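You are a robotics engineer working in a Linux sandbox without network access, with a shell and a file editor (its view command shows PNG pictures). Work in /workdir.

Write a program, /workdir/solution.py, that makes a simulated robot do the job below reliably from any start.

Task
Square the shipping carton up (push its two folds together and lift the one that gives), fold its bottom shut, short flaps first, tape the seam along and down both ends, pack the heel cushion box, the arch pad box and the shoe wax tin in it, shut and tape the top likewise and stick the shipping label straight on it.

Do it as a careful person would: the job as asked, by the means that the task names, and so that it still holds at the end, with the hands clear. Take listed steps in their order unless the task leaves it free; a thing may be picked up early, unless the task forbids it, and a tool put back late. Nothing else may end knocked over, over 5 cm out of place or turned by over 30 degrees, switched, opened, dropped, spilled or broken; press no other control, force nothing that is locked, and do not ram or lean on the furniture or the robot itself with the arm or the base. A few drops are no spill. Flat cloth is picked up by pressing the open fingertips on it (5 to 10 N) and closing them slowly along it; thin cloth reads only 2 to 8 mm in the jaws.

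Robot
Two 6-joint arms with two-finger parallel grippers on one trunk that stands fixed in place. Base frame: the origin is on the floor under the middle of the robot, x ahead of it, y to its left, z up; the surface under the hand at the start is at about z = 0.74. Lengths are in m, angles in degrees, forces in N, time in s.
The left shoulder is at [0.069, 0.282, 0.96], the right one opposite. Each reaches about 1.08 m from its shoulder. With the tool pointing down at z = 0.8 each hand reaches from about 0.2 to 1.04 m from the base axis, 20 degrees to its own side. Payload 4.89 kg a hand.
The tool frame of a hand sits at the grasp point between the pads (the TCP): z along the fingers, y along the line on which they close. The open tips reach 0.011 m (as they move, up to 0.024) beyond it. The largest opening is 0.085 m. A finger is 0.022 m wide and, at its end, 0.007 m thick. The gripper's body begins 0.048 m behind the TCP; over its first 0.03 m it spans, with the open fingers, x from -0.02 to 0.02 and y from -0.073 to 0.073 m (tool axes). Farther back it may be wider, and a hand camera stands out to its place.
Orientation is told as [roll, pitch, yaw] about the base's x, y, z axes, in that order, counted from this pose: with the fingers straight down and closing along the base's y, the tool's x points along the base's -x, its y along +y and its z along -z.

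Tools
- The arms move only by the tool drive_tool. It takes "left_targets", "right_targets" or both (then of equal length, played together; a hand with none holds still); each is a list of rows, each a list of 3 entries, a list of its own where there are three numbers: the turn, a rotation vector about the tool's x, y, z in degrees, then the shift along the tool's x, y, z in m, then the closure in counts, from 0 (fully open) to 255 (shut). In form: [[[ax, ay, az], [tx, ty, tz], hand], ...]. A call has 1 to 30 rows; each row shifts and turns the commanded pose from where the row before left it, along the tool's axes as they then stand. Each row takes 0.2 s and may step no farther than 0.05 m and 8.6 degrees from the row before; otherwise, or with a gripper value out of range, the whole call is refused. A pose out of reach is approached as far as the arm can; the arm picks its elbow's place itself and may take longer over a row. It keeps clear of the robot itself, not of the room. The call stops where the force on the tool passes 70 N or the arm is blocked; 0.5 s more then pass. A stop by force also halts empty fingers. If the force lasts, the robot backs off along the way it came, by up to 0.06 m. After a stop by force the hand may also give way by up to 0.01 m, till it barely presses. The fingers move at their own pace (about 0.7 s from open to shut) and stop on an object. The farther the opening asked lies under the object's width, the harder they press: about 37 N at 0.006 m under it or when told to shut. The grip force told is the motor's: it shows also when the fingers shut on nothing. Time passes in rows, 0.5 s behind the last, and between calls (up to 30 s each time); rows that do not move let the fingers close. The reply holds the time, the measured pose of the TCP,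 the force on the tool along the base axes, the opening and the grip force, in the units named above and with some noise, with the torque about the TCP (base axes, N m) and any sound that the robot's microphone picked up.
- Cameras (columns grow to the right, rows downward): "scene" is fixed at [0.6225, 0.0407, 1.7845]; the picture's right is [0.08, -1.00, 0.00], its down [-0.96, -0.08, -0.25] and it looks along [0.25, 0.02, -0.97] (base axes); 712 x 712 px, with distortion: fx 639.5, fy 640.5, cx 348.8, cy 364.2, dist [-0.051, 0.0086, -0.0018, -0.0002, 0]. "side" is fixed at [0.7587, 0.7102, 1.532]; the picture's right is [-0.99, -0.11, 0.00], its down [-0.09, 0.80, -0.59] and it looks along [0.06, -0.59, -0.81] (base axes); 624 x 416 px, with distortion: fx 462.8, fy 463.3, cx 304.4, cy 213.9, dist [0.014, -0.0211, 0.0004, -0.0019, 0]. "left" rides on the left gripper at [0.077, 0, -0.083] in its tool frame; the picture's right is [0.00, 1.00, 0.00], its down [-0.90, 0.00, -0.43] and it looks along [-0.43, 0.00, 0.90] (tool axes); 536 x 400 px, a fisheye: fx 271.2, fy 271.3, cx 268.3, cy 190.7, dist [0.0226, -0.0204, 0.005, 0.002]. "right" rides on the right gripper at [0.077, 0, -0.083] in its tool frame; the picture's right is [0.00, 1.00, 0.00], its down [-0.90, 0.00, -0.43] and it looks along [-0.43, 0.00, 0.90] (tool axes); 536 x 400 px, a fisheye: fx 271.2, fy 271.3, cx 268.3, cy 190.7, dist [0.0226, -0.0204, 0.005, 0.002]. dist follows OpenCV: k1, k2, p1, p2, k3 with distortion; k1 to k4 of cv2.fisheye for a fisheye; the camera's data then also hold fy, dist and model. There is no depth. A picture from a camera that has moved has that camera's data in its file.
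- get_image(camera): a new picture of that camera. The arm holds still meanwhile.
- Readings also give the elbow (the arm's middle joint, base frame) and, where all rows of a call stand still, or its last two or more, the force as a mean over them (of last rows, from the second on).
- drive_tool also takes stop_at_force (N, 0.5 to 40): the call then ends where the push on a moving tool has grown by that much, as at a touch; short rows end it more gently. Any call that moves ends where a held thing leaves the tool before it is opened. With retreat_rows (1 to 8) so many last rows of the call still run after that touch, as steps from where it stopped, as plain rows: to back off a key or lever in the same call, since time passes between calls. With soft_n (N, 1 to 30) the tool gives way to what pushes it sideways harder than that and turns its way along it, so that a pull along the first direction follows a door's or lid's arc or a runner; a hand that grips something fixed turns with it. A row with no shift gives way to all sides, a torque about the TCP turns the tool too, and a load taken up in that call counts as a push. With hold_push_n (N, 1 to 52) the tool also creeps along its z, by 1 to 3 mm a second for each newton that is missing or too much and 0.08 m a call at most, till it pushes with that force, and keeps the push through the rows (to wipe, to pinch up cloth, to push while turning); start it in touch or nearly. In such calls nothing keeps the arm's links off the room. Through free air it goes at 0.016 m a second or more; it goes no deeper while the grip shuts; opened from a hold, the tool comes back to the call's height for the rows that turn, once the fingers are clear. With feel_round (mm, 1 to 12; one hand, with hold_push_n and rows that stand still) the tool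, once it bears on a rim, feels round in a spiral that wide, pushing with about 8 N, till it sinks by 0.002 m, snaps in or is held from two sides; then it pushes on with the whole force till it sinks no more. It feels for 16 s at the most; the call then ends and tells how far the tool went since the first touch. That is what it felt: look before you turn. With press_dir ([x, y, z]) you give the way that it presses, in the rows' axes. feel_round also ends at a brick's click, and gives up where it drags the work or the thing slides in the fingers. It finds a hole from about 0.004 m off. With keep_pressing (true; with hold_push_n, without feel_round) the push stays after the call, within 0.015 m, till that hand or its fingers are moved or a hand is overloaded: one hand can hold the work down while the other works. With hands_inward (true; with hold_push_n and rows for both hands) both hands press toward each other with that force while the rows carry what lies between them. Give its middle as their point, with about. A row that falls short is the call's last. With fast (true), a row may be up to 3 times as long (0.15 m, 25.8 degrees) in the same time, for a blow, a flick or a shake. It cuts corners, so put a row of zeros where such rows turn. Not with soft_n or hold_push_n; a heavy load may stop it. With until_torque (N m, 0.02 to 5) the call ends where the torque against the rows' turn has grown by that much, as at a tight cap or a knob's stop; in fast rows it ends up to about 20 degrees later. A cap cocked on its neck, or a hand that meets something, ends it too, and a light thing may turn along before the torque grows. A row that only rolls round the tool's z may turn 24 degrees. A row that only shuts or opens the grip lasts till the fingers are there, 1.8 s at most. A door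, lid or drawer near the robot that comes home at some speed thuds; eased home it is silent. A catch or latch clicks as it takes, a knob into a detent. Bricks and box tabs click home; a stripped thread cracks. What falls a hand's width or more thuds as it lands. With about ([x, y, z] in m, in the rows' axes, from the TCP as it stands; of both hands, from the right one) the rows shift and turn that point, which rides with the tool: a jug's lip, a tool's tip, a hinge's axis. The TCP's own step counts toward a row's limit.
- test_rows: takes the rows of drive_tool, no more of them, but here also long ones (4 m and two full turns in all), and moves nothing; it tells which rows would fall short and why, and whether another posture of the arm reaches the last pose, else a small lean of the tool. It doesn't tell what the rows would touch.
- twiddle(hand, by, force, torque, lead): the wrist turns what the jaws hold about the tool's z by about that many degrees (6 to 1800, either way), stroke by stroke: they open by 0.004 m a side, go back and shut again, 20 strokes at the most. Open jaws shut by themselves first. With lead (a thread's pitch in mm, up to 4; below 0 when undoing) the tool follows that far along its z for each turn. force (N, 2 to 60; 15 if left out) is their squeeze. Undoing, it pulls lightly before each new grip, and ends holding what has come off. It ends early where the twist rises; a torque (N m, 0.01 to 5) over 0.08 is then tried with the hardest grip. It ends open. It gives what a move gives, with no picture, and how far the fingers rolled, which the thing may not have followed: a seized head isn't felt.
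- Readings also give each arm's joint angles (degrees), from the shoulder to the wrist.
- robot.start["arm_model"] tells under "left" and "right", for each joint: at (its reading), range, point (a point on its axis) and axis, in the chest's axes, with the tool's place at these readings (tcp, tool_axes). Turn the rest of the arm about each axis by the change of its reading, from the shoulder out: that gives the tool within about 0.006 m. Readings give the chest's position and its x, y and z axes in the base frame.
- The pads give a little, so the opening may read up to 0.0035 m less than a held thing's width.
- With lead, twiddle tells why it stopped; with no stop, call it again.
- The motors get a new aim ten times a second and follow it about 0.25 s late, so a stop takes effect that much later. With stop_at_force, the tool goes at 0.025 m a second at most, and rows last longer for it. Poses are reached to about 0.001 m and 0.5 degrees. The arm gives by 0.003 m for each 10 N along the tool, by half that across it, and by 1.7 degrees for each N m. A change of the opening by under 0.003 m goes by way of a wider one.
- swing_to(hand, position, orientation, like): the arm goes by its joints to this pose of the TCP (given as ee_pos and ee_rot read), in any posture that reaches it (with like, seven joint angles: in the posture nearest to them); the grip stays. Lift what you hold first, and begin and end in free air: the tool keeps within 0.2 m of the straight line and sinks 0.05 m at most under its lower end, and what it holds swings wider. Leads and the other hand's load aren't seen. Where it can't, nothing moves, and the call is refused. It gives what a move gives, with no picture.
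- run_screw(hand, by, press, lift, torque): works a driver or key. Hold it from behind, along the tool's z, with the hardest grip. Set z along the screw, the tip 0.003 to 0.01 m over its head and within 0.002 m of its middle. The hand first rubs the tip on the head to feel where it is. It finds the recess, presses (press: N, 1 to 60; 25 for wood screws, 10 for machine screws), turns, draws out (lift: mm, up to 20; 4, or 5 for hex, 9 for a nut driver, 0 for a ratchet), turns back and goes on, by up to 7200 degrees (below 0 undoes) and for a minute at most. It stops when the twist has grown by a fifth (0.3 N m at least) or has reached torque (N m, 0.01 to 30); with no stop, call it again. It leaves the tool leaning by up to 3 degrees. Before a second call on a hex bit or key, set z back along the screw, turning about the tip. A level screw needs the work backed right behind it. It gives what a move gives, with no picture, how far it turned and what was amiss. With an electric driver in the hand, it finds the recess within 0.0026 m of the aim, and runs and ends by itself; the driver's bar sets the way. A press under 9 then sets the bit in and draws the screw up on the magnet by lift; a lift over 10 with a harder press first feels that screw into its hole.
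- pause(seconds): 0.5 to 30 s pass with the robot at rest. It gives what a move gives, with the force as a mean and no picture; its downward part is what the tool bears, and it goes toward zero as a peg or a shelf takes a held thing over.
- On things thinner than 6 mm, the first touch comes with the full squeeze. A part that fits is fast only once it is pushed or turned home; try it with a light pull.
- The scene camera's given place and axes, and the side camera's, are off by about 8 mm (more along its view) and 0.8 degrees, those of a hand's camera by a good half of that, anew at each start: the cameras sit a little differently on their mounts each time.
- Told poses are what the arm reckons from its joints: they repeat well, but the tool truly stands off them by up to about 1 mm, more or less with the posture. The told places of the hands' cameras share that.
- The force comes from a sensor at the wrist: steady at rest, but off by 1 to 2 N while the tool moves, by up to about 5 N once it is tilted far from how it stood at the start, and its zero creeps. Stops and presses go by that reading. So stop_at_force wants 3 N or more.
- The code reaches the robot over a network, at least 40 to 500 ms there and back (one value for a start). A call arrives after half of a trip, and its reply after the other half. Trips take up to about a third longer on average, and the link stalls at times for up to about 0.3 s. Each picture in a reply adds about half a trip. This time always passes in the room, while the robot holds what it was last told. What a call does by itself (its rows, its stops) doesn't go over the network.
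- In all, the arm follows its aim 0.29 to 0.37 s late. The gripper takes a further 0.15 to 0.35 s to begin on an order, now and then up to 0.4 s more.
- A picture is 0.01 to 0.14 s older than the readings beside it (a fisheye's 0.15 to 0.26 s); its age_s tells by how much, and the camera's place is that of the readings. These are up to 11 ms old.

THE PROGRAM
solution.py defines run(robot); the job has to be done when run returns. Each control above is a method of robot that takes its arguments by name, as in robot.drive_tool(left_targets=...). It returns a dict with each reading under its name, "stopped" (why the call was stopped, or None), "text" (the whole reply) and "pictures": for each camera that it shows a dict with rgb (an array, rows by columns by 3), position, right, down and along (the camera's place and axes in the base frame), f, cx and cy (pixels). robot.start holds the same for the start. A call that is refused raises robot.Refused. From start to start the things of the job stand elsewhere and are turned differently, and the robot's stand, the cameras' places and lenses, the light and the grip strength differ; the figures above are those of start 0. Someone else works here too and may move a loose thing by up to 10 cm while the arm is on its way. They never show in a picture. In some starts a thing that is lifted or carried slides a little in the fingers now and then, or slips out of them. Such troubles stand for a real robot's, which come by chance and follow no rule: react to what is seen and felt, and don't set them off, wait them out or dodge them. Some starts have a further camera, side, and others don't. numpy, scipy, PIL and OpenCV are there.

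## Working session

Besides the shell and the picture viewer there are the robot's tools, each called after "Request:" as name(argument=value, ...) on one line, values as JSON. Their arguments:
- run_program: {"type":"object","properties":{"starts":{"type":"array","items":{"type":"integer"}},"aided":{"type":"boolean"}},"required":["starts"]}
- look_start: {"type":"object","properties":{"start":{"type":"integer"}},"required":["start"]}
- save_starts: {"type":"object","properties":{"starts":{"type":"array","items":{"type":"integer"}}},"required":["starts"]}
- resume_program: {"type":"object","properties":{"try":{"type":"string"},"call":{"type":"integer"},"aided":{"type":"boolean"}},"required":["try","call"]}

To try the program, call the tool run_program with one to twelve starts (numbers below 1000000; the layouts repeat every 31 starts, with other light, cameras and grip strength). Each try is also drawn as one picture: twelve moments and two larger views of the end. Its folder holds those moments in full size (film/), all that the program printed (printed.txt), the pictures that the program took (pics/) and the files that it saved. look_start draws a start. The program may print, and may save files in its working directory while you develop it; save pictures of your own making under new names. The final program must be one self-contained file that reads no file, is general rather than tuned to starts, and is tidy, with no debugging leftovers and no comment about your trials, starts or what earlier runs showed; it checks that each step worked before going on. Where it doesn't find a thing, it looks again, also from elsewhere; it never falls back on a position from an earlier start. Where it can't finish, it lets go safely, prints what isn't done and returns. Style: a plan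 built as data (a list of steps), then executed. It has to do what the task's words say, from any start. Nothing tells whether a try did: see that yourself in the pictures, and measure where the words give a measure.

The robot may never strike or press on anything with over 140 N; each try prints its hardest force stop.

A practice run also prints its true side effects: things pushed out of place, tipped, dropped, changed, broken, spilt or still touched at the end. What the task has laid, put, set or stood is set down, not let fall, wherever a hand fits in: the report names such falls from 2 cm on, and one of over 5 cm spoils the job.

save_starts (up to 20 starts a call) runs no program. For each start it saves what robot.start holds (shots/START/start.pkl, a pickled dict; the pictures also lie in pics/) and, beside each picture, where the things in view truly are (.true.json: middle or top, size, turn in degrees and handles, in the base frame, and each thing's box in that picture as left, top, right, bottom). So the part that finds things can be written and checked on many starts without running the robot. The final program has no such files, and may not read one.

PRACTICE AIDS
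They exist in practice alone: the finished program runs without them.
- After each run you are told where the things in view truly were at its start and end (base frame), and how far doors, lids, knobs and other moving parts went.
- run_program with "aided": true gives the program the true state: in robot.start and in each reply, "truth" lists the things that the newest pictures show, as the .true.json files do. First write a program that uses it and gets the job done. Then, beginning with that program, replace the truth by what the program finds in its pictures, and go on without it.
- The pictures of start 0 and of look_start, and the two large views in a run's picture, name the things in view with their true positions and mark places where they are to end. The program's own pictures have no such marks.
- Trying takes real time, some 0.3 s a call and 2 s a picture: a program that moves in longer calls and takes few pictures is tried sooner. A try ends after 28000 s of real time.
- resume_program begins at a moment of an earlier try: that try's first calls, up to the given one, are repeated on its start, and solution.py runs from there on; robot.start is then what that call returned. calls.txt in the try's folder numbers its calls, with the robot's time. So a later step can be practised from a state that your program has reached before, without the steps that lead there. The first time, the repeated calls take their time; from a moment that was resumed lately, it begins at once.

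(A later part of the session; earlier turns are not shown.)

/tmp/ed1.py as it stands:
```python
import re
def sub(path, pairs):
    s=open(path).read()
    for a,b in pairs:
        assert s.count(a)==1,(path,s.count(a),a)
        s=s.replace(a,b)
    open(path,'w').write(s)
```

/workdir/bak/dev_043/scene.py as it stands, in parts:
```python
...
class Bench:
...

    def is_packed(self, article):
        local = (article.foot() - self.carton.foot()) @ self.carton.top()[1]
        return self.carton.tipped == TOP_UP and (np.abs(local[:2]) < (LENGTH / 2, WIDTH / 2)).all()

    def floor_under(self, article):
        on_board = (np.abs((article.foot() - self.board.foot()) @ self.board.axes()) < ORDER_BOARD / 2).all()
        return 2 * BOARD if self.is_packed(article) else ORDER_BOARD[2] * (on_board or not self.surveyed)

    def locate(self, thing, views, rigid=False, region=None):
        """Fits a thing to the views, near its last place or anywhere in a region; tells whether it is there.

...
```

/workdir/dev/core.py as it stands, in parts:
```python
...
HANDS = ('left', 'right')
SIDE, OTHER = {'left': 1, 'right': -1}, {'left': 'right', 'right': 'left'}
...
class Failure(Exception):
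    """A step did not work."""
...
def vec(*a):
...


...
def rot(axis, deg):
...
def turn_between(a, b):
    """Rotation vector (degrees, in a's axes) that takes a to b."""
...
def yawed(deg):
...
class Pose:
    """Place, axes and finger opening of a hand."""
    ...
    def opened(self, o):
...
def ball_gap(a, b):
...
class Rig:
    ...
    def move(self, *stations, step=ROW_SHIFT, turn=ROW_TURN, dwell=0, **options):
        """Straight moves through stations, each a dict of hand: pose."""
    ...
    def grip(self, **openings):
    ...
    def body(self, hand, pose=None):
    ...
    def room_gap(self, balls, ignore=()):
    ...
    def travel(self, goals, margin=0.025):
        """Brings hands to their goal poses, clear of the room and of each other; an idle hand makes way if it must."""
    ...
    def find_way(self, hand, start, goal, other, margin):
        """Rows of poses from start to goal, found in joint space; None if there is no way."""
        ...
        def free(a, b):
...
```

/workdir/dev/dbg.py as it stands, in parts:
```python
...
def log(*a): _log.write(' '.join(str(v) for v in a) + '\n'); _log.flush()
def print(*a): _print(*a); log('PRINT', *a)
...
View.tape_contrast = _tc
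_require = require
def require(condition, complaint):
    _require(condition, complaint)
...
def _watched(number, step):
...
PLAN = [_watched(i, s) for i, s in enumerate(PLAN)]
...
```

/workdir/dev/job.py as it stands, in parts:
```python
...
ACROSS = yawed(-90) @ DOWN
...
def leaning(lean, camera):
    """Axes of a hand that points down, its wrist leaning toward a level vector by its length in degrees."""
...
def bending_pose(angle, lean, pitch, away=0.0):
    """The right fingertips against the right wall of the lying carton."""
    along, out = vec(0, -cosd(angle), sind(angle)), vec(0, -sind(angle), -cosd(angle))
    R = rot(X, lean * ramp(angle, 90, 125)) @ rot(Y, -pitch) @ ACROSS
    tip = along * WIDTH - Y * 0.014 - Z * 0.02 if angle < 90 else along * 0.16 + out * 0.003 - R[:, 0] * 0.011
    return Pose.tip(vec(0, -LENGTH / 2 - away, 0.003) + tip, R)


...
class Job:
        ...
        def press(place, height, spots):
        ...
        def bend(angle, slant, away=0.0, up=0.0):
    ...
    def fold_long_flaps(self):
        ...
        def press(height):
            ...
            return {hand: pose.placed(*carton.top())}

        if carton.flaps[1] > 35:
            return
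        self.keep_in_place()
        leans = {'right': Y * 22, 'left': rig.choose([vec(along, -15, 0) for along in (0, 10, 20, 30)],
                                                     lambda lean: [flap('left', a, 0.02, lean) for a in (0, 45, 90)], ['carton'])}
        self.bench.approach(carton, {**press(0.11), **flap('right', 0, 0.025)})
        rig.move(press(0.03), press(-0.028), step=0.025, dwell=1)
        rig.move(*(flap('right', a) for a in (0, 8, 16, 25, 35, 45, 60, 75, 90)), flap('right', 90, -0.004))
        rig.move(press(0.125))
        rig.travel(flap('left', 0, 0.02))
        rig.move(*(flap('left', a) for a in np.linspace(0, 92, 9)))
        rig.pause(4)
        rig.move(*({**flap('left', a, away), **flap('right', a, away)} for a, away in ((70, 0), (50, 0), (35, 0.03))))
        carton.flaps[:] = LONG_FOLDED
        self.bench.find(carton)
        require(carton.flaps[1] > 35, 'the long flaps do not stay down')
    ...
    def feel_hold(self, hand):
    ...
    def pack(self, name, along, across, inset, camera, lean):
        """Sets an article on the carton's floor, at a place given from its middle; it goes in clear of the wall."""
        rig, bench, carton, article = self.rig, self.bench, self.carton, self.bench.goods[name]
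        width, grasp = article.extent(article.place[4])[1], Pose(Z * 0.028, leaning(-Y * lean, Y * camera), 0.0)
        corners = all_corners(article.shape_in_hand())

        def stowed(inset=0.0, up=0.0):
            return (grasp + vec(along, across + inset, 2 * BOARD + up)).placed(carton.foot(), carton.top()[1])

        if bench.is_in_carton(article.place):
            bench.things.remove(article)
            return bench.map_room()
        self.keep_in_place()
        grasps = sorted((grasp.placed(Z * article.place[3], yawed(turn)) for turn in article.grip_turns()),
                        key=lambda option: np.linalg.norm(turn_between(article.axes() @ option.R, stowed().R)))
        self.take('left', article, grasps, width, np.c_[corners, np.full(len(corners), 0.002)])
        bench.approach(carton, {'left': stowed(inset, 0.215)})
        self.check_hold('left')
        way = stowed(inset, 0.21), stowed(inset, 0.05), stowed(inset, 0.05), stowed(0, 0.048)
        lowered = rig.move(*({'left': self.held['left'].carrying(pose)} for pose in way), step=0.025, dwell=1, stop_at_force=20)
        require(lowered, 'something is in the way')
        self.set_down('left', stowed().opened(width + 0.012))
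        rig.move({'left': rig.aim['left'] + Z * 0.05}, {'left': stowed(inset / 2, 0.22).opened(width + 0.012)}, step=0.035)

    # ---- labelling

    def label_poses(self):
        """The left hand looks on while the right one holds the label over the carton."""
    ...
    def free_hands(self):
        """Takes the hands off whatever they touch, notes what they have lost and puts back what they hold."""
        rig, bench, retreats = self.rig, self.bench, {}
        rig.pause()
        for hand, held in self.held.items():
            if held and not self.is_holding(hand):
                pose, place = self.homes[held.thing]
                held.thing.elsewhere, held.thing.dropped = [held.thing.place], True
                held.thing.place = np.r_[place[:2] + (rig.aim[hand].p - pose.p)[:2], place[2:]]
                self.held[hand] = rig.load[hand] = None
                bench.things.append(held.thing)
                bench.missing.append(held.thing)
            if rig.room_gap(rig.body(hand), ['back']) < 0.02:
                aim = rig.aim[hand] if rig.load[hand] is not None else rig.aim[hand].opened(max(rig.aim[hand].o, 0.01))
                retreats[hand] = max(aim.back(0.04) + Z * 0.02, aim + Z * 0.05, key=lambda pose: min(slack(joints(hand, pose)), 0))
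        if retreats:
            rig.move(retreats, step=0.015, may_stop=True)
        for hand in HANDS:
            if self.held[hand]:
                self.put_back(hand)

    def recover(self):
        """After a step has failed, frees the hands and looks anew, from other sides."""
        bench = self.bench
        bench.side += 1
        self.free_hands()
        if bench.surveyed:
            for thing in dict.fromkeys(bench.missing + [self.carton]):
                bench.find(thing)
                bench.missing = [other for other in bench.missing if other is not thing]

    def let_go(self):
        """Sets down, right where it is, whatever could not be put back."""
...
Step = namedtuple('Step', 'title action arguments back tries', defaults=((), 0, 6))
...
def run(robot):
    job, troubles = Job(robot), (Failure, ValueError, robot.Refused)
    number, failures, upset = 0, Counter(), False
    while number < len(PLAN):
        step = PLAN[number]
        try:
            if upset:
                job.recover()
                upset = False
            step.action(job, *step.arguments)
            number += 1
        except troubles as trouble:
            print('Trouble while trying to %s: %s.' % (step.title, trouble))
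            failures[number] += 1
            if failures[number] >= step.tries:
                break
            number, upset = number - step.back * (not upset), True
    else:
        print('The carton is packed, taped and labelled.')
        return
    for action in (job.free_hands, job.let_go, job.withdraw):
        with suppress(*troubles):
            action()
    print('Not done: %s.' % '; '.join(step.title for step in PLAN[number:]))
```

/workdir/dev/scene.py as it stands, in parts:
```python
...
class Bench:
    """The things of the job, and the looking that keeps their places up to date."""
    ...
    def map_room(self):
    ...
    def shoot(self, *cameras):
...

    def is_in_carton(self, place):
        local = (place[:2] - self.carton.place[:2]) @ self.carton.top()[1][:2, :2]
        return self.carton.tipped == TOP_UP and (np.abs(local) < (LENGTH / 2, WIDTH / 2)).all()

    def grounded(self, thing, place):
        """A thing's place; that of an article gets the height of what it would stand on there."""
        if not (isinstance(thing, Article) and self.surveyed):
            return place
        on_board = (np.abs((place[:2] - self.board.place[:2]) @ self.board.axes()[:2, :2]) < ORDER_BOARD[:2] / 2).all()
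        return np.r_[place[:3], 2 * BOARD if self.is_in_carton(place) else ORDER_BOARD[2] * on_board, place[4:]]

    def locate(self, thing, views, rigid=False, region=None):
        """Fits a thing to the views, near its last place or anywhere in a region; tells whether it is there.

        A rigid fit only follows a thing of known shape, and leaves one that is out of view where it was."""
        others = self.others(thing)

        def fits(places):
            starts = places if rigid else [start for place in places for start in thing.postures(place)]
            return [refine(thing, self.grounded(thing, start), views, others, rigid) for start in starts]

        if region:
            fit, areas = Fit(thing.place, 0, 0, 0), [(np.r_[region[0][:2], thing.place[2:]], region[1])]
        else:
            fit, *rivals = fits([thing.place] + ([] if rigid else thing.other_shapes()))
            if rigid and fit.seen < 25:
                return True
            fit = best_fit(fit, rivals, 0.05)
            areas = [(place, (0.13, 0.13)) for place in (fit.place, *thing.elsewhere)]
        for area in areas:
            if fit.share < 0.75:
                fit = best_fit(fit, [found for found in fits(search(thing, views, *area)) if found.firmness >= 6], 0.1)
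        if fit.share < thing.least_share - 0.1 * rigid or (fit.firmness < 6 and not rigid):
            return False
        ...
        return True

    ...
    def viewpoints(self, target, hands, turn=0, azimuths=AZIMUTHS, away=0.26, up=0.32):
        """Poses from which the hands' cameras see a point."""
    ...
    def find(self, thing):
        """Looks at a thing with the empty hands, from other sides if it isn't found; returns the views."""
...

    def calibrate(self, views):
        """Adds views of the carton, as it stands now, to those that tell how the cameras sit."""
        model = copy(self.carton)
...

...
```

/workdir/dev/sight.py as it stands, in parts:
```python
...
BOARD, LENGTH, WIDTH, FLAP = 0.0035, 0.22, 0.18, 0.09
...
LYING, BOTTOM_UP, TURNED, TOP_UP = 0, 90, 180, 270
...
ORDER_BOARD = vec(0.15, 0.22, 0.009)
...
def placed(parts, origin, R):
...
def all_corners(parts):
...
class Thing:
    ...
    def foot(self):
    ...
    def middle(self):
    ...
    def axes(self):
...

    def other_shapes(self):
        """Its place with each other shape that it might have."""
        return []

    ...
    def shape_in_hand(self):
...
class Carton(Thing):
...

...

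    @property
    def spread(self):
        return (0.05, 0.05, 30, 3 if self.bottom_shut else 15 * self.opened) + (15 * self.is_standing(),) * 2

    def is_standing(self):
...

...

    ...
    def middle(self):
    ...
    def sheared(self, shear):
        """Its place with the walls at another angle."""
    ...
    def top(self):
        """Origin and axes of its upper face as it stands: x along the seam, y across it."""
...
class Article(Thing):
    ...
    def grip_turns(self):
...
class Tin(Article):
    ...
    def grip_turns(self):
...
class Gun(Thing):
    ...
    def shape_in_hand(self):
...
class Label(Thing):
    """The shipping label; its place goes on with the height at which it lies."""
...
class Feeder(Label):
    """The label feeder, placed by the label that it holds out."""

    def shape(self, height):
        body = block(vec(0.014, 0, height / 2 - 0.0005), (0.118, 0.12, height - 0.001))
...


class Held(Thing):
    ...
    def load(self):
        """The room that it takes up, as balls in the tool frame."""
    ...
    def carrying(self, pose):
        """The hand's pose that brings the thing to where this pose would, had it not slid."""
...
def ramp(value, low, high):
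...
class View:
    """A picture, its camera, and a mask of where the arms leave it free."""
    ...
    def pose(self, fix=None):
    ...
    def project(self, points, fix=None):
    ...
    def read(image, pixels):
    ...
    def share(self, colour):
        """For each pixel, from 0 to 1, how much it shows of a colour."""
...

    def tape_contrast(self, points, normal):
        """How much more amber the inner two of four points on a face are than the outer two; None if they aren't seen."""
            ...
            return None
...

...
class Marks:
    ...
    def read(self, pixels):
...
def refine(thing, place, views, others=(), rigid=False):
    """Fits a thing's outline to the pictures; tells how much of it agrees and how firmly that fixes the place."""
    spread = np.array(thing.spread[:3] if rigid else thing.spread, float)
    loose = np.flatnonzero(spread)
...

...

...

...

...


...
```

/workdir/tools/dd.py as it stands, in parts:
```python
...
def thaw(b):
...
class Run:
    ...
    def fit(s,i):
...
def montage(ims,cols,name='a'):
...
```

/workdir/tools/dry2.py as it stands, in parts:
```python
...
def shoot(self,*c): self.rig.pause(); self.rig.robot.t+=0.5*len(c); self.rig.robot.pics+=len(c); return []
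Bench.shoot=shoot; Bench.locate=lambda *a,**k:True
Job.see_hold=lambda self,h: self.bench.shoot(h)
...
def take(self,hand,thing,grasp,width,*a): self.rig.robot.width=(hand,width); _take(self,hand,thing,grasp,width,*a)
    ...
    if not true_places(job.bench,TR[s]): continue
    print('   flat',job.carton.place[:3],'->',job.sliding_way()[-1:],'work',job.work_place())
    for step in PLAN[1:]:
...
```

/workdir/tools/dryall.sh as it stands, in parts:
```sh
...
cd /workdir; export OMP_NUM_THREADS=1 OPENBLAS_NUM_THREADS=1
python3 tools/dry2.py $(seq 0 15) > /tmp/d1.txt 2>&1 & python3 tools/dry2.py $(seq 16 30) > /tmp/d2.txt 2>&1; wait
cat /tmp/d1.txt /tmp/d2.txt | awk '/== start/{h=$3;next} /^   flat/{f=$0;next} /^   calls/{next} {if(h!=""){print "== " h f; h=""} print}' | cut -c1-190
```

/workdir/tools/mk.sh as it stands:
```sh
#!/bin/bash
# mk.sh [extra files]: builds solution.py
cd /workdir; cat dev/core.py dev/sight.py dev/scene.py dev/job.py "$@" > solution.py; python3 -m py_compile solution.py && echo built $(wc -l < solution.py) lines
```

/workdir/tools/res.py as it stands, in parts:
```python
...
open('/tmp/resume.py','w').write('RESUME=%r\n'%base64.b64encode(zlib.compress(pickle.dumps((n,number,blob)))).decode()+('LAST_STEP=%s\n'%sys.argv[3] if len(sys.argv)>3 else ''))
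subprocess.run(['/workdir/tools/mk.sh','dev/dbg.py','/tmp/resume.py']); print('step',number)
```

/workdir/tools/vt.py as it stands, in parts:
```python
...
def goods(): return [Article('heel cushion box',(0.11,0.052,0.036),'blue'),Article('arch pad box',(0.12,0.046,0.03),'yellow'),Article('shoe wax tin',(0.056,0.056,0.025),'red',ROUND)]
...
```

View /workdir/v/a.png

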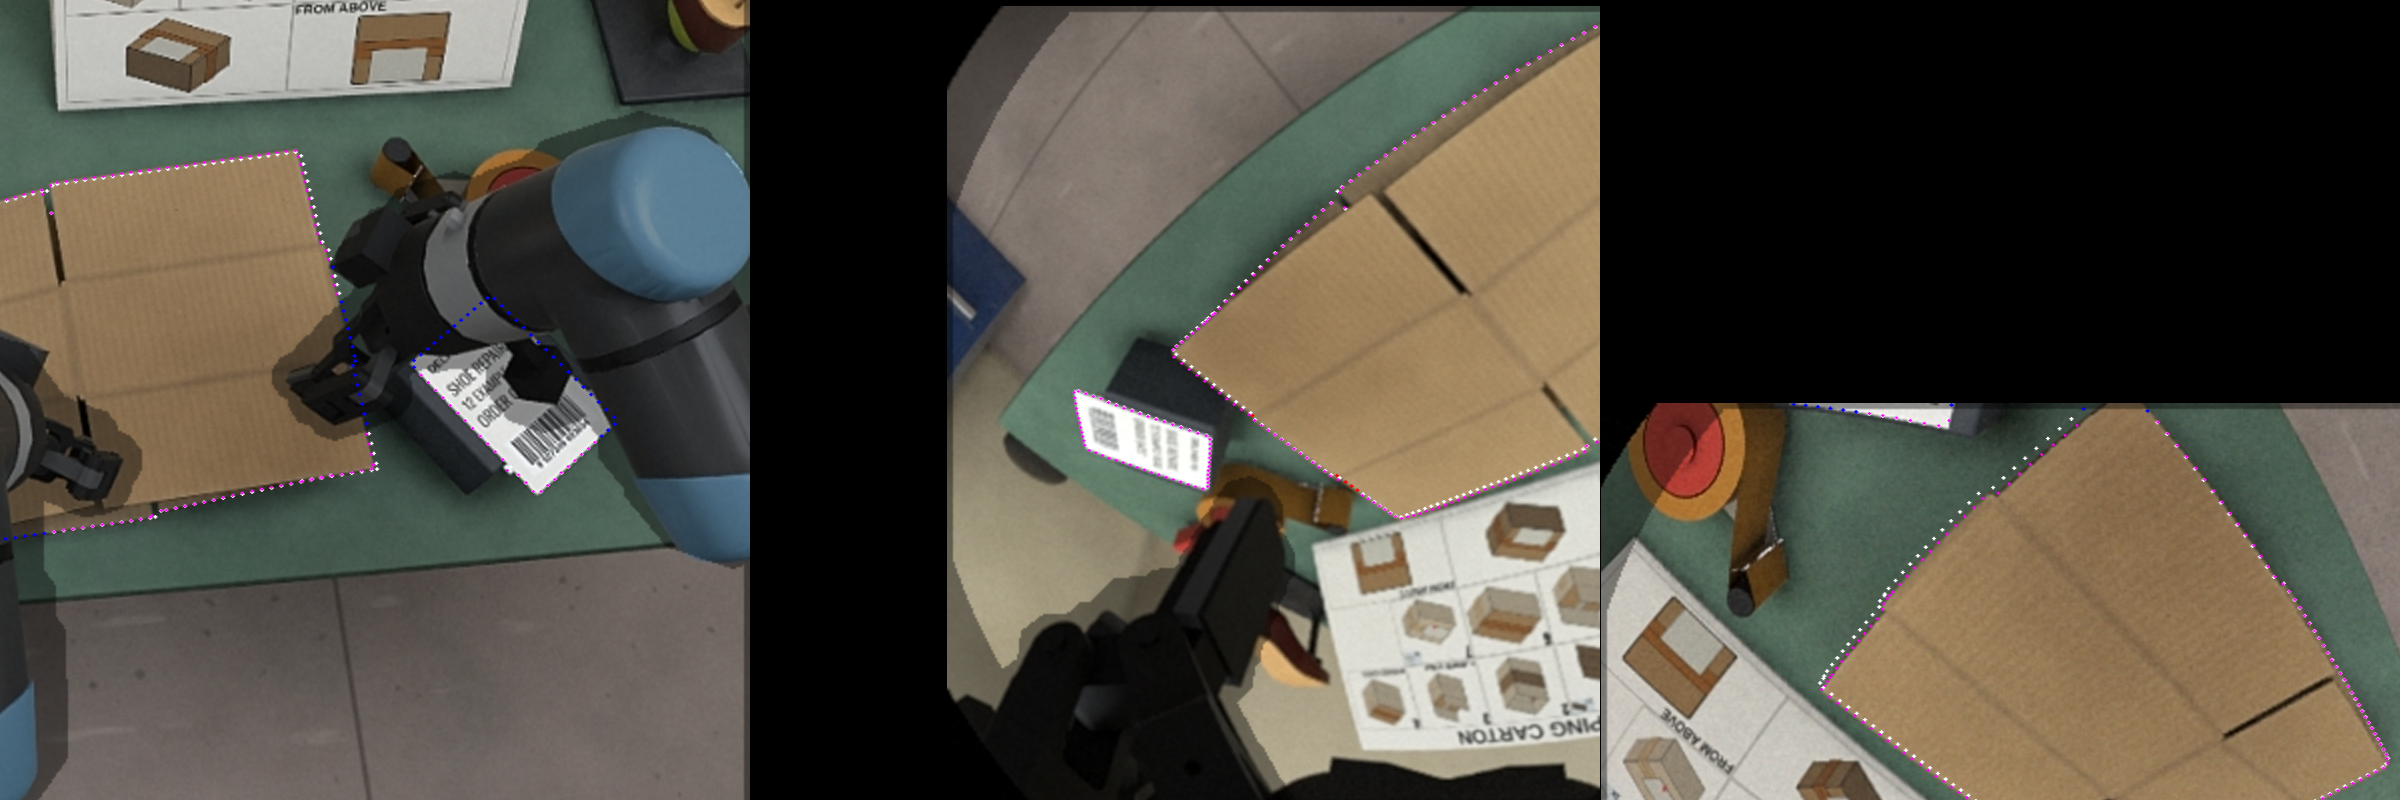

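```bash
cd /workdir && mkdir -p bak/dev_048 && cp dev/{core,sight,scene,job}.py bak/dev_048/ && cat > /tmp/e.py <<'EOF'
exec(open('/tmp/ed1.py').read().split('\nsub(')[0])
sub('dev/sight.py',[
("""    def other_shapes(self):
        \"\"\"Its place with each other shape that it might have.\"\"\"
""","""    def spreads(self, rigid):
        \"\"\"How far each part of its place is free to change in a fit; a rigid fit doesn't let it bend.\"\"\"
        return self.spread

    def other_shapes(self):
        \"\"\"Its place with each other shape that it might have.\"\"\"
"""),
("""    @property
    def spread(self):
        return (0.05, 0.05, 30, 3 if self.bottom_shut else 15 * self.opened) + (15 * self.is_standing(),) * 2
""","""    def spreads(self, rigid):
        bends = (3 if self.bottom_shut else 15 * self.opened,) + (15 * self.is_standing(),) * 2
        return self.spread + (() if rigid else bends)
"""),
("np.array(thing.spread[:3] if rigid else thing.spread, float)","np.array(thing.spreads(rigid), float)"),
('''    """The label feeder, placed by the label that it holds out."""
''','''    """The label feeder, placed by the label that it holds out."""
    spread = Label.spread + (0.003,)
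''')])
sub('dev/job.py',[
("rot(X, lean * ramp(angle, 90, 125)) @ rot(Y, -pitch) @ ACROSS","rot(X, lean * ramp(angle, 90, 125)) @ rot(Y, -np.interp(angle, (25, 60), (15, pitch))) @ ACROSS")])
EOF
python3 /tmp/e.py; cat > /tmp/a4.py <<'EOF'
exec(open('/workdir/tools/dd.py').read())
np.set_printoptions(precision=3)
R=Run('048_start130')
call=[c for c,(n,b) in R.d['states'].items() if n==24][0]
job=thaw(R.d['states'][call][1]); rig=job.rig; carton=job.carton; bench=job.bench
bench.map_room(); print(bench.side)
goals=bench.viewpoints(carton.middle(), list(HANDS), bench.side)
for h in HANDS:
    o=OTHER[h]
    print(h, rig.aim[h].p, goals[h].p, 'goal vs other now %.3f'%ball_gap(rig.body(h,goals[h]),rig.body(o)), 'now %.3f'%ball_gap(rig.body(h),rig.body(o)), 'room %.3f'%rig.room_gap(rig.body(h)))
    for oth in (rig.aim[o],goals[o]): print('   ', rig.find_way(h,rig.aim[h],goals[h],rig.body(o,oth),0.025) is not None)
EOF
python3 /tmp/a4.py; for s in 130 140 146 149; do echo "#### $s"; grep -n -A14 -E "heard: thud|did not go along|not in the fingers|in row 4 .left hand.: the held thing left the tool; $" runs/048_start$s/log.txt | grep -E "loc#|NOTF|FAIL|thud|HELD" | cut -c1-170; done
```

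```text
2
left [ 0.675 -0.068  0.931] [ 0.58  -0.087  1.061] goal vs other now 0.001 now 0.050 room 0.059
    True
    True
right [ 0.605 -0.015  0.941] [ 0.793 -0.223  1.061] goal vs other now 0.097 now 0.050 room 0.077
    True
    False
#### 130
192-FAILURE a move was stopped in row 4 (left hand): the held thing left the tool [('pack', 1729), ('take', 1541), ('move', 326), ('play', 312), ('require', 2019), ('requ
195-   loc#41 shoe wax  894.0 301.8 0.0 9.0 0.0 | sh 0.83 fm 67 n 198 fits 14 cpu 1.0
197-   loc#42 carton 736.5 -68.3 48.9 87.9 0.7 0.9 270.0 | sh 0.90 fm 119 n 421 fits 4 cpu 0.9
204-   HELD#44 shoe wax tin -2.0 1.5 2.3 -1.3 share 0.93 firm 11 seen 45
205:277 556.5 pack:1730/tr/ap[14] |l 809 91 977 F1.4 1.6 -1.6 o0.0 STOP in row 9 (left hand): the held thing left the tool;  heard: thud
206-FAILURE a move was stopped in row 9 (left hand): the held thing left the tool [('pack', 1730), ('approach', 1109), ('travel', 384), ('play', 312), ('require', 2019), 
210-   loc#45 shoe wax  871.0 239.8 0.0 9.0 0.0 | sh 0.85 fm 54 n 198 fits 56 cpu 1.7
213-   loc#46 carton 736.3 -68.2 49.2 88.8 0.7 0.8 270.0 | sh 0.90 fm 143 n 424 fits 4 cpu 1.0
#### 140
166:221 452.7 pack:1730/tr/ap[15] |l 734 113 1077 F0.0 0.9 -0.1 o0.0 STOP in row 12 (left hand): the held thing left the tool; heard: thud
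167-FAILURE a move was stopped in row 12 (left hand): the held thing left the tool [('pack', 1730), ('approach', 1109), ('travel', 384), ('play', 312), ('require', 2019),
171-   loc#34 heel cush 782.4 155.5 14.6 0.0 0.0 | sh 1.00 fm 38 n 104 fits 8 cpu 0.8
173-   loc#35 carton 735.8 -35.8 48.7 87.4 0.8 1.9 270.0 | sh 0.94 fm 109 n 418 fits 4 cpu 1.0
176-   loc#36 carton 735.0 -34.6 49.4 87.4 0.8 1.9 270.0 | sh 0.85 fm 82 n 265 fits 1 cpu 0.2
#### 146
195:261 520.3 pack:1730/tr/ap[15] |l 678 110 1070 F-0.6 -0.4 1.4 o0.0 STOP in row 14 (left hand): the held thing left the tool; heard: thud
196-FAILURE a move was stopped in row 14 (left hand): the held thing left the tool [('pack', 1730), ('approach', 1109), ('travel', 384), ('play', 312), ('require', 2019),
201-   loc#42 shoe wax  729.4 243.6 0.0 0.0 0.0 | sh 0.83 fm 49 n 132 fits 56 cpu 1.7
204-   loc#43 carton 735.3 41.4 48.6 87.6 1.5 0.6 270.0 | sh 0.89 fm 141 n 454 fits 4 cpu 0.9
#### 149
132:FAILURE the carton did not go along [('carry', 1447), ('require', 2019), ('require', 26)]
135-   loc#26 carton 728.4 38.8 8.6 88.4 90.0 86.7 90.0 | sh 0.89 fm 185 n 584 fits 4 cpu 1.0
138-   loc#27 carton 728.6 38.5 9.0 88.4 90.0 86.7 90.0 | sh 0.89 fm 102 n 333 fits 1 cpu 0.2
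144-   loc#28 carton 738.1 38.9 0.1 88.7 0.0 0.0 180.0 | sh 0.82 fm 157 n 548 fits 1 cpu 0.2
147-   loc#29 carton 738.5 38.9 0.4 88.7 0.0 0.0 180.0 | sh 0.75 fm 65 n 265 fits 4 cpu 1.2
199:FAILURE the shoe wax tin is not in the fingers [('pack', 1729), ('take', 1535)]
203-   loc#42 shoe wax  912.2 379.6 0.0 9.0 0.0 | sh 0.84 fm 55 n 194 fits 4 cpu 0.3
205-   loc#43 carton 736.7 41.2 48.7 89.2 1.0 -0.1 270.0 | sh 0.88 fm 125 n 416 fits 4 cpu 0.9
213-   HELD#45 shoe wax tin -1.0 0.5 1.2 -1.0 share 0.95 firm 8 seen 41
```

```bash
cd /workdir && grep -E "fold_long_flaps:.*\[[0-9]\]" runs/048_start12[46]/log.txt | head -4 | cut -c1-170; cat > /tmp/a5.py <<'EOF'
exec(open('/workdir/tools/dd.py').read())
ims=[]
for name in sorted(os.listdir('runs')):
    if name[:3] not in('043','046','048'): continue
    R=Run(name)
    c=[c for c,(n,b) in R.d['states'].items() if n==17]
    if not c: continue
    i=[i for i,f in enumerate(R.fits) if f['call']<c[0] and f['thing'].name=='carton'][-1]
    th,views,others,f=R.fit(i); th.place=f['result']; v=views[-1]
    grid=np.mgrid[-0.1:0.1:0.005,-0.08:0.08:0.005,0.03:0.031].reshape(3,-1).T
    out=[]
    for v in views:
        px=v.project((th.foot()+grid@th.top()[1].T)[None])
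        out.append([round(float((v.read(v.share('printed '+c),px)*v.read(v.free,px)).sum()*0.25),1) for c in('blue','yellow','red')])
    print(name,out)
    if len(ims)<12: ims+= [v.rgb,(np.dstack([v.share('printed red'),v.share('printed yellow'),v.share('printed blue')])*255*v.free[...,None]).astype(np.uint8)]
montage(ims,4)
EOF
python3 /tmp/a5.py
```

```text
runs/048_start124/log.txt:106 212.7 fold_long_flaps:1502[8] |l 761 61 919 F-0.1 -0.2 5.1 o85.1
runs/048_start124/log.txt:108 217.0 fold_long_flaps:1504[4] |l 746 44 1072 F0.2 -0.1 0.1 o85.1
runs/048_start124/log.txt:110 223.0 fold_long_flaps:1506[9] |l 760 60 962 F-2.8 -1.9 6.5 o50.4
runs/048_start124/log.txt:111 227.6 fold_long_flaps:1507[0] |l 760 60 961 F-2.8 -2.0 5.7 o50.4 |r 707 -1 958 F0.0 0.7 3.9 o50.4
043_start100 [[0.8, 40.9, 0.0], [40.6, 23.5, 0.0]]
043_start102 [[1.6, 41.4, 0.0], [44.4, 15.2, 0.0]]
043_start105 [[0.2, 20.0, 0.0], [43.2, 15.2, 0.0]]
043_start110 [[0.0, 0.0, 0.0], [48.1, 19.7, 0.0]]
043_start120 [[1.2, 24.9, 0.0], [58.0, 27.2, 0.0]]
043_start123 [[0.0, 0.0, 0.0], [37.8, 15.2, 0.0]]
043_start94 [[10.0, 1.4, 0.0], [44.4, 21.9, 0.0]]
043_start97 [[0.2, 11.1, 0.0], [37.6, 16.6, 0.0]]
046_start101 [[0.0, 0.0, 0.0], [38.5, 24.5, 0.0]]
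046_start103 [[10.6, 44.1, 0.0], [39.9, 15.8, 0.0]]
046_start107 [[6.9, 47.9, 0.0], [48.4, 23.0, 0.0]]
046_start108 [[11.6, 59.4, 0.0], [51.5, 23.0, 0.0]]
046_start112 [[0.0, 0.0, 0.0], [35.0, 13.5, 0.0]]
046_start113 [[1.3, 0.0, 0.0], [40.6, 23.3, 0.0]]
046_start114 [[0.0, 0.0, 0.0], [53.2, 26.5, 0.0]]
046_start116 [[0.0, 0.0, 0.0], [49.2, 12.7, 0.0]]
046_start119 [[0.6, 19.9, 0.0], [46.7, 18.4, 0.0]]
046_start96 [[1.0, 2.3, 0.0], [39.9, 23.7, 0.0]]
046_start98 [[0.0, 0.0, 0.0], [39.4, 11.8, 0.0]]
048_start124 [[0.0, 0.2, 0.0], [36.7, 26.8, 0.0]]
048_start126 [[0.0, 5.0, 0.0], [52.4, 16.3, 0.0]]
048_start130 [[0.0, 0.0, 0.0], [40.5, 16.9, 0.0]]
048_start135 [[30.6, 0.6, 0.0], [44.7, 16.6, 0.0]]
048_start137 [[0.6, 22.0, 0.0], [40.5, 26.5, 0.0]]
048_start140 [[0.0, 1.7, 0.0], [36.2, 27.6, 0.0]]
048_start142 [[24.8, 5.1, 0.0], [53.0, 30.0, 0.0]]
048_start146 [[0.0, 0.0, 0.0], [39.6, 19.1, 0.0]]
048_start149 [[0.6, 0.5, 0.0], [42.6, 19.9, 0.0]]
048_start152 [[2.8, 0.0, 0.0], [38.0, 14.2, 0.0]]
048_start153 [[0.0, 0.0, 0.0], [42.0, 29.4, 0.0]]
```

View /workdir/v/a.png

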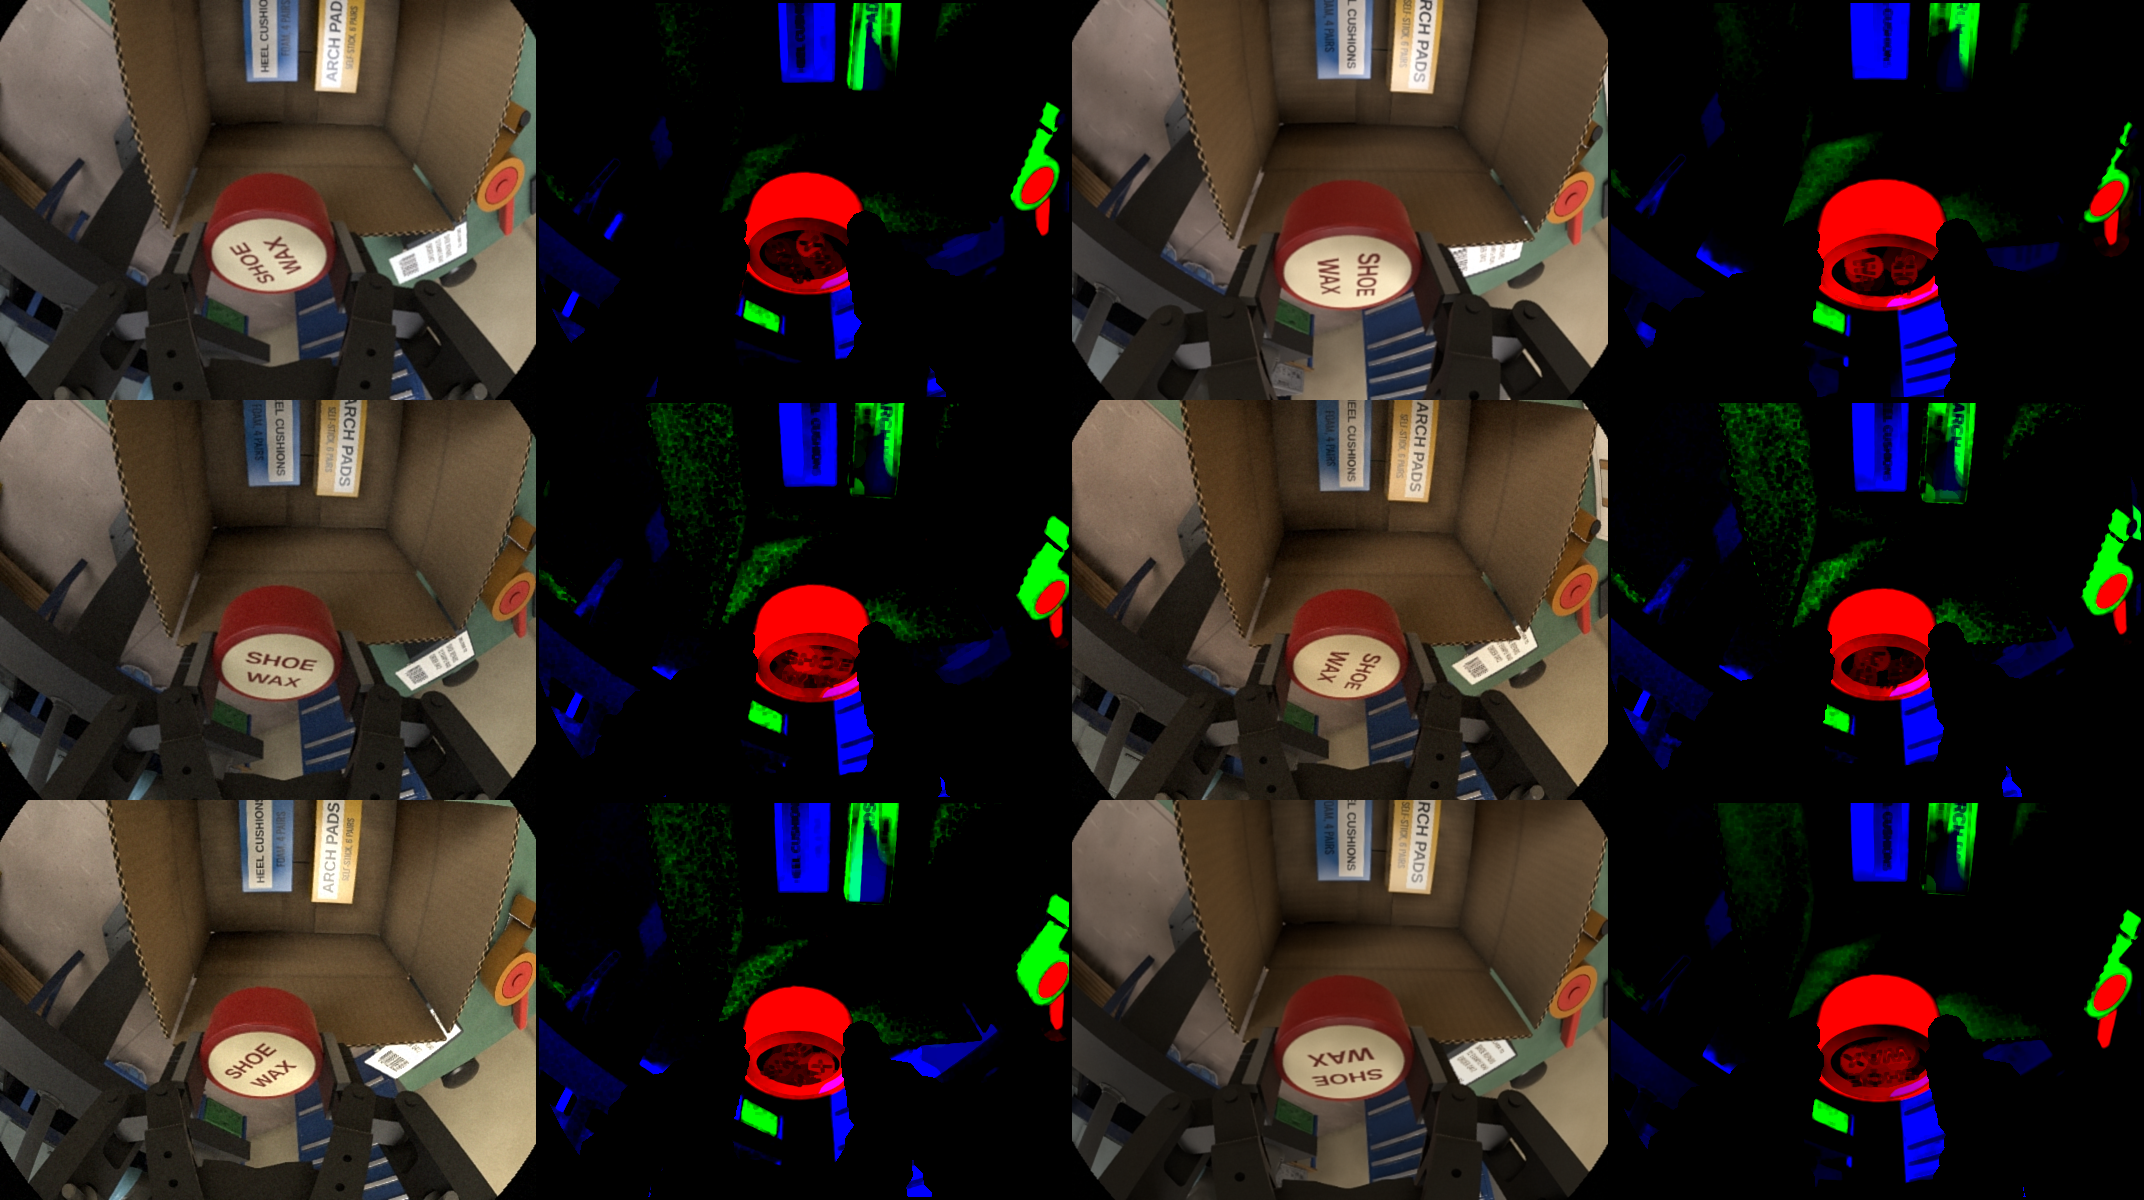

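```bash
cd /workdir && cat > /tmp/e.py <<'EOF'
exec(open('/tmp/ed1.py').read().split('\nsub(')[0])
sub('dev/scene.py',[
("""    def is_in_carton(self, place):
        local = (place[:2] - self.carton.place[:2]) @ self.carton.top()[1][:2, :2]
        return self.carton.tipped == TOP_UP and (np.abs(local) < (LENGTH / 2, WIDTH / 2)).all()

""",""),
("2 * BOARD if self.is_in_carton(place) else ORDER_BOARD[2] * on_board","ORDER_BOARD[2] * on_board"),
("""    def calibrate(self, views):
""","""    def is_packed(self, article):
        \"\"\"Looks down into the open carton; tells whether an article's colour shows there.\"\"\"
        carton = self.carton
        self.map_room()
        self.rig.travel(self.viewpoints(carton.foot(), ['left'], self.side, away=0.05, up=0.38))
        floor = np.mgrid[-0.1:0.101:0.004, -0.08:0.081:0.004, 0.03:0.031].T.reshape(1, -1, 3)
        return self.shoot('left')[0].cover(carton.foot() + floor @ carton.top()[1].T, article.colour) > 0.015

    def calibrate(self, views):
""")])
sub('dev/sight.py',[
("""    def tape_contrast(self""","""    def cover(self, points, colour):
        \"\"\"The part of some points at which a colour shows.\"\"\"
        pixels = self.project(points)
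        return (self.read(self.share(colour), pixels) * self.read(self.free, pixels) > 0.5).mean()

    def tape_contrast(self""")])
sub('dev/job.py',[
("""        if bench.is_in_carton(article.place):
            bench.things.remove(article)
            return bench.map_room()
""","""        if article not in bench.things:
            return
"""),
("""        lowered = rig.move(*({'left': self.held['left'].carrying(pose)} for pose in way), step=0.025, dwell=1, stop_at_force=20)
        require(lowered, 'something is in the way')
""","""        if not rig.move(*({'left': self.held['left'].carrying(pose)} for pose in way), step=0.025, dwell=1, stop_at_force=20):
            self.feel_hold('left')
            require(rig.aim['left'].p[2] < stowed(up=0.075).p[2], 'something is in the way')
            rig.move({'left': rig.aim['left'] + Z * 0.008})
"""),
("""stowed(inset / 2, 0.22).opened(width + 0.012)}, step=0.035)
""","""stowed(inset / 2, 0.22).opened(width + 0.012)}, step=0.035)
        if not bench.is_packed(article):
            bench.lose(article, article.place)
            raise Failure('the %s is not in the carton' % name)
"""),
("""                held.thing.elsewhere, held.thing.dropped = [held.thing.place], True
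                held.thing.place = np.r_[place[:2] + (rig.aim[hand].p - pose.p)[:2], place[2:]]
                self.held[hand] = rig.load[hand] = None
                bench.things.append(held.thing)
                bench.missing.append(held.thing)
""","""                bench.lose(held.thing, np.r_[place[:2] + (rig.aim[hand].p - pose.p)[:2], place[2:]])
                self.held[hand] = rig.load[hand] = None
"""),
("""        bench = self.bench
        bench.side += 1
        self.free_hands()
        if bench.surveyed:
            for thing in dict.fromkeys(bench.missing + [self.carton]):
                bench.find(thing)
""","""        bench = self.bench
        self.free_hands()
        if bench.surveyed:
            for thing in dict.fromkeys(bench.missing + [self.carton]):
                if isinstance(thing, Article) and thing.dropped and bench.is_packed(thing):
                    bench.things.remove(thing)
                else:
                    bench.find(thing)
"""),
("""    number, failures, upset = 0, Counter(), False
""","""    number, failures, setbacks = 0, Counter(), 0
"""),
("""            if upset:
                job.recover()
                upset = False
""","""            job.bench.side = setbacks
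            if setbacks:
                job.recover()
                setbacks = 0
"""),
("number, upset = number - step.back * (not upset), True","number, setbacks = number - step.back * (not setbacks), failures[number]"),
("""        rig.move(press(0.03), press(-0.028), step=0.025, dwell=1)
""","""        rig.move(press(0.03), press(0), step=0.025)
        rig.move(press(-0.028), dwell=1, stop_at_force=20)
"""),
])
sub('dev/scene.py',[
("""    def locate(self, thing, views, rigid""","""    def lose(self, thing, place):
        \"\"\"Notes that a thing has left a hand, and where it is likely to lie.\"\"\"
        thing.elsewhere, thing.place, thing.dropped = [thing.place], place, True
        self.things.append(thing)
        self.missing.append(thing)

    def locate(self, thing, views, rigid""")])
sub('dev/dbg.py',[
("_require = require\n","""_cover = View.cover
def _cv(self, points, colour):
    log('   cover', colour, 'free %.2f' % self.read(self.free, self.project(points)).mean(), ' '.join('%s %.3f' % (c, _cover(self, points, 'printed ' + c)) for c in ('blue', 'yellow', 'red')), 'view', self.index)
    return _cover(self, points, colour)
View.cover = _cv
_require = require
""")])
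EOF
python3 /tmp/e.py; cat tools/res.py dev/tumble.py; grep "== step 1[4-7]" runs/048_start124/log.txt
```

```text
# res.py run_dir call [last_step]: builds solution.py that resumes from the step that began after that call
import sys,pickle,io,zlib,base64,subprocess
class U(pickle.Unpickler):
    def persistent_load(s,i): return type('C',(),{'__new__':lambda c,*a:object.__new__(c)})
d=U(open('/workdir/runs/%s/dump.pkl'%sys.argv[1],'rb')).load(); n=int(sys.argv[2]); number,blob=d['states'][n]
open('/tmp/resume.py','w').write('RESUME=%r\n'%base64.b64encode(zlib.compress(pickle.dumps((n,number,blob)))).decode()+('LAST_STEP=%s\n'%sys.argv[3] if len(sys.argv)>3 else ''))
subprocess.run(['/workdir/tools/mk.sh','dev/dbg.py','/tmp/resume.py']); print('step',number)

def _migrate(job):
    b = job.bench
    for t in b.goods.values():
        if len(t.place) == 4: t.place = np.r_[t.place, 0]
    for t in (b.gun, b.feeder, b.board, b.carton, *b.goods.values()): t.dropped = getattr(t, 'dropped', False)
def tumble(job, name, axis, angle, spot, height):
    _migrate(job)
    rig, bench = job.rig, job.bench; article = bench.goods[name]
    if article.dropped: return
    grasp = Pose(Z * 0.028, leaning(-Y * 3, Y), 0.0); corners = all_corners(article.shape_in_hand())
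    grasps = sorted((grasp.placed(Z * article.place[3], yawed(t)) for t in article.grip_turns()), key=lambda o: np.linalg.norm(turn_between(article.axes() @ o.R, DOWN)))
    job.take('left', article, grasps, article.size[1], np.c_[corners, np.full(len(corners), 0.002)])
    options = [Pose(vec(*spot, TABLE + height), yawed(y) @ DOWN @ rot(axis, angle * s), 0.0) for y in range(0, 360, 15) for s in (1, -1)]
    pose = rig.choose(options, lambda p: [{'left': p.opened(OPEN)}, {'left': p + Z * 0.12}], (), 0.02)
    rig.travel({'left': pose + Z * 0.12}); rig.move({'left': pose}, stop_at_force=6); rig.grip(left=OPEN)
    rig.move({'left': rig.aim['left'].back(0.06) + Z * 0.01}, {'left': rig.aim['left'].back(0.06) + Z * 0.12}, may_stop=True); rig.grip(left=0.0)
    raise Failure('tumbled for practice')
PLAN[14:14] = [_watched(14, Step('tumble', tumble, ('heel cushion box', X, 72, (0.70, 0.40), 0.06)))]
PLAN[17:17] = [_watched(17, Step('tumble', tumble, ('shoe wax tin', Y, 82, (0.72, 0.36), 0.045)))]
STEPS = len(PLAN); LAST_STEP = 19
== step 14 pack the heel cushion box after call 210 rss 330
== step 15 pack the arch pad box after call 230 rss 330
== step 16 pack the shoe wax tin after call 250 rss 330
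== step 17 fold the short top flaps after call 270 rss 330
```

```bash
cd /workdir && python3 - <<'EOF'
s=open('tools/dry2.py').read()
s=s.replace("Bench.shoot=shoot; Bench.locate=lambda *a,**k:True","""RNG=np.random.default_rng(0); SEED=int(os.environ.get('SEED',0))
def noisy_locate(self,thing,views,rigid=False,region=None):
    if SEED and thing is self.carton and not rigid:
        N=lambda s: np.clip(RNG.normal(0,s),-2*s,2*s); t=self.rig.robot.title; p=thing.place
        if t.startswith('make room'): p[:3]+=N(.004),N(.002),N(.7)
        elif t.startswith('push'): p[:3]+=N(.002),N(.002),N(.5); thing.place=thing.sheared(17+N(1.5))
        elif t.startswith('set the'): p[:3]+=N(.002),N(.003),N(1); thing.place=thing.sheared(81+N(2))
        elif t.startswith(('stand','turn its','lay the')): p[:3]+=N(.003),N(.003),N(1.5); p[3]=88+N(1) if thing.bottom_shut else 85+N(2)
        else: p[:3]+=N(.001),N(.001),N(.5)
    return True
Bench.shoot=shoot; Bench.locate=noisy_locate
def is_packed(self,a):
    self.map_room(); self.rig.travel(self.viewpoints(self.carton.foot(), ['left'], self.side, away=0.05, up=0.38)); return True
Bench.is_packed=is_packed""")
s=s.replace("    print('   flat',","""    if SEED:
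        RNG=np.random.default_rng(SEED*100+s); job.rig.random=np.random.default_rng(SEED)
        for th in job.bench.things: th.place[:3]+=RNG.normal(0,1,3)*(.0015,.0015,.5)
        job.bench.map_room()
    print('   flat',""")
open('tools/dry2.py','w').write(s)
EOF
cat > dev/stray.py <<'EOF'

def stray(job, name, yaw, along, across):
    rig, bench, carton = job.rig, job.bench, job.carton; article = bench.goods[name]
    if article.dropped: return
    grasp = Pose(Z * 0.028, leaning(-Y * 3, Y), 0.0); corners = all_corners(article.shape_in_hand())
    def stowed(up): return (grasp.placed(vec(along, across, 2 * BOARD + up), yawed(yaw))).placed(carton.foot(), carton.top()[1])
    grasps = sorted((grasp.placed(Z * article.place[3], yawed(t)) for t in article.grip_turns()), key=lambda o: np.linalg.norm(turn_between(article.axes() @ o.R, stowed(0).R)))
    job.take('left', article, grasps, article.size[1], np.c_[corners, np.full(len(corners), 0.002)])
    rig.travel({'left': stowed(0.215)}); rig.move({'left': stowed(-0.01)}, stop_at_force=5); rig.grip(left=article.size[1] + 0.012)
    rig.move({'left': rig.aim['left'] + Z * 0.22}, may_stop=True); rig.grip(left=0.0)
    raise Failure('left astray for practice')
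PLAN[14:14] = [_watched(14, Step('stray', stray, ('heel cushion box', -35, -0.012, 0.0)))]
STEPS = len(PLAN)
EOF
python3 tools/res.py 048_start124 210 && tools/mk.sh dev/dbg.py /tmp/resume.py dev/stray.py
export OMP_NUM_THREADS=1 OPENBLAS_NUM_THREADS=1
(for seed in 1 2 3; do SEED=$seed python3 tools/dry2.py $(seq 0 30) > /tmp/p$seed.txt 2>&1; done) > /dev/null 2>&1 &
sleep 45; cat /tmp/p1.txt
```

```text
built 2096 lines
step 14
built 2109 lines
```

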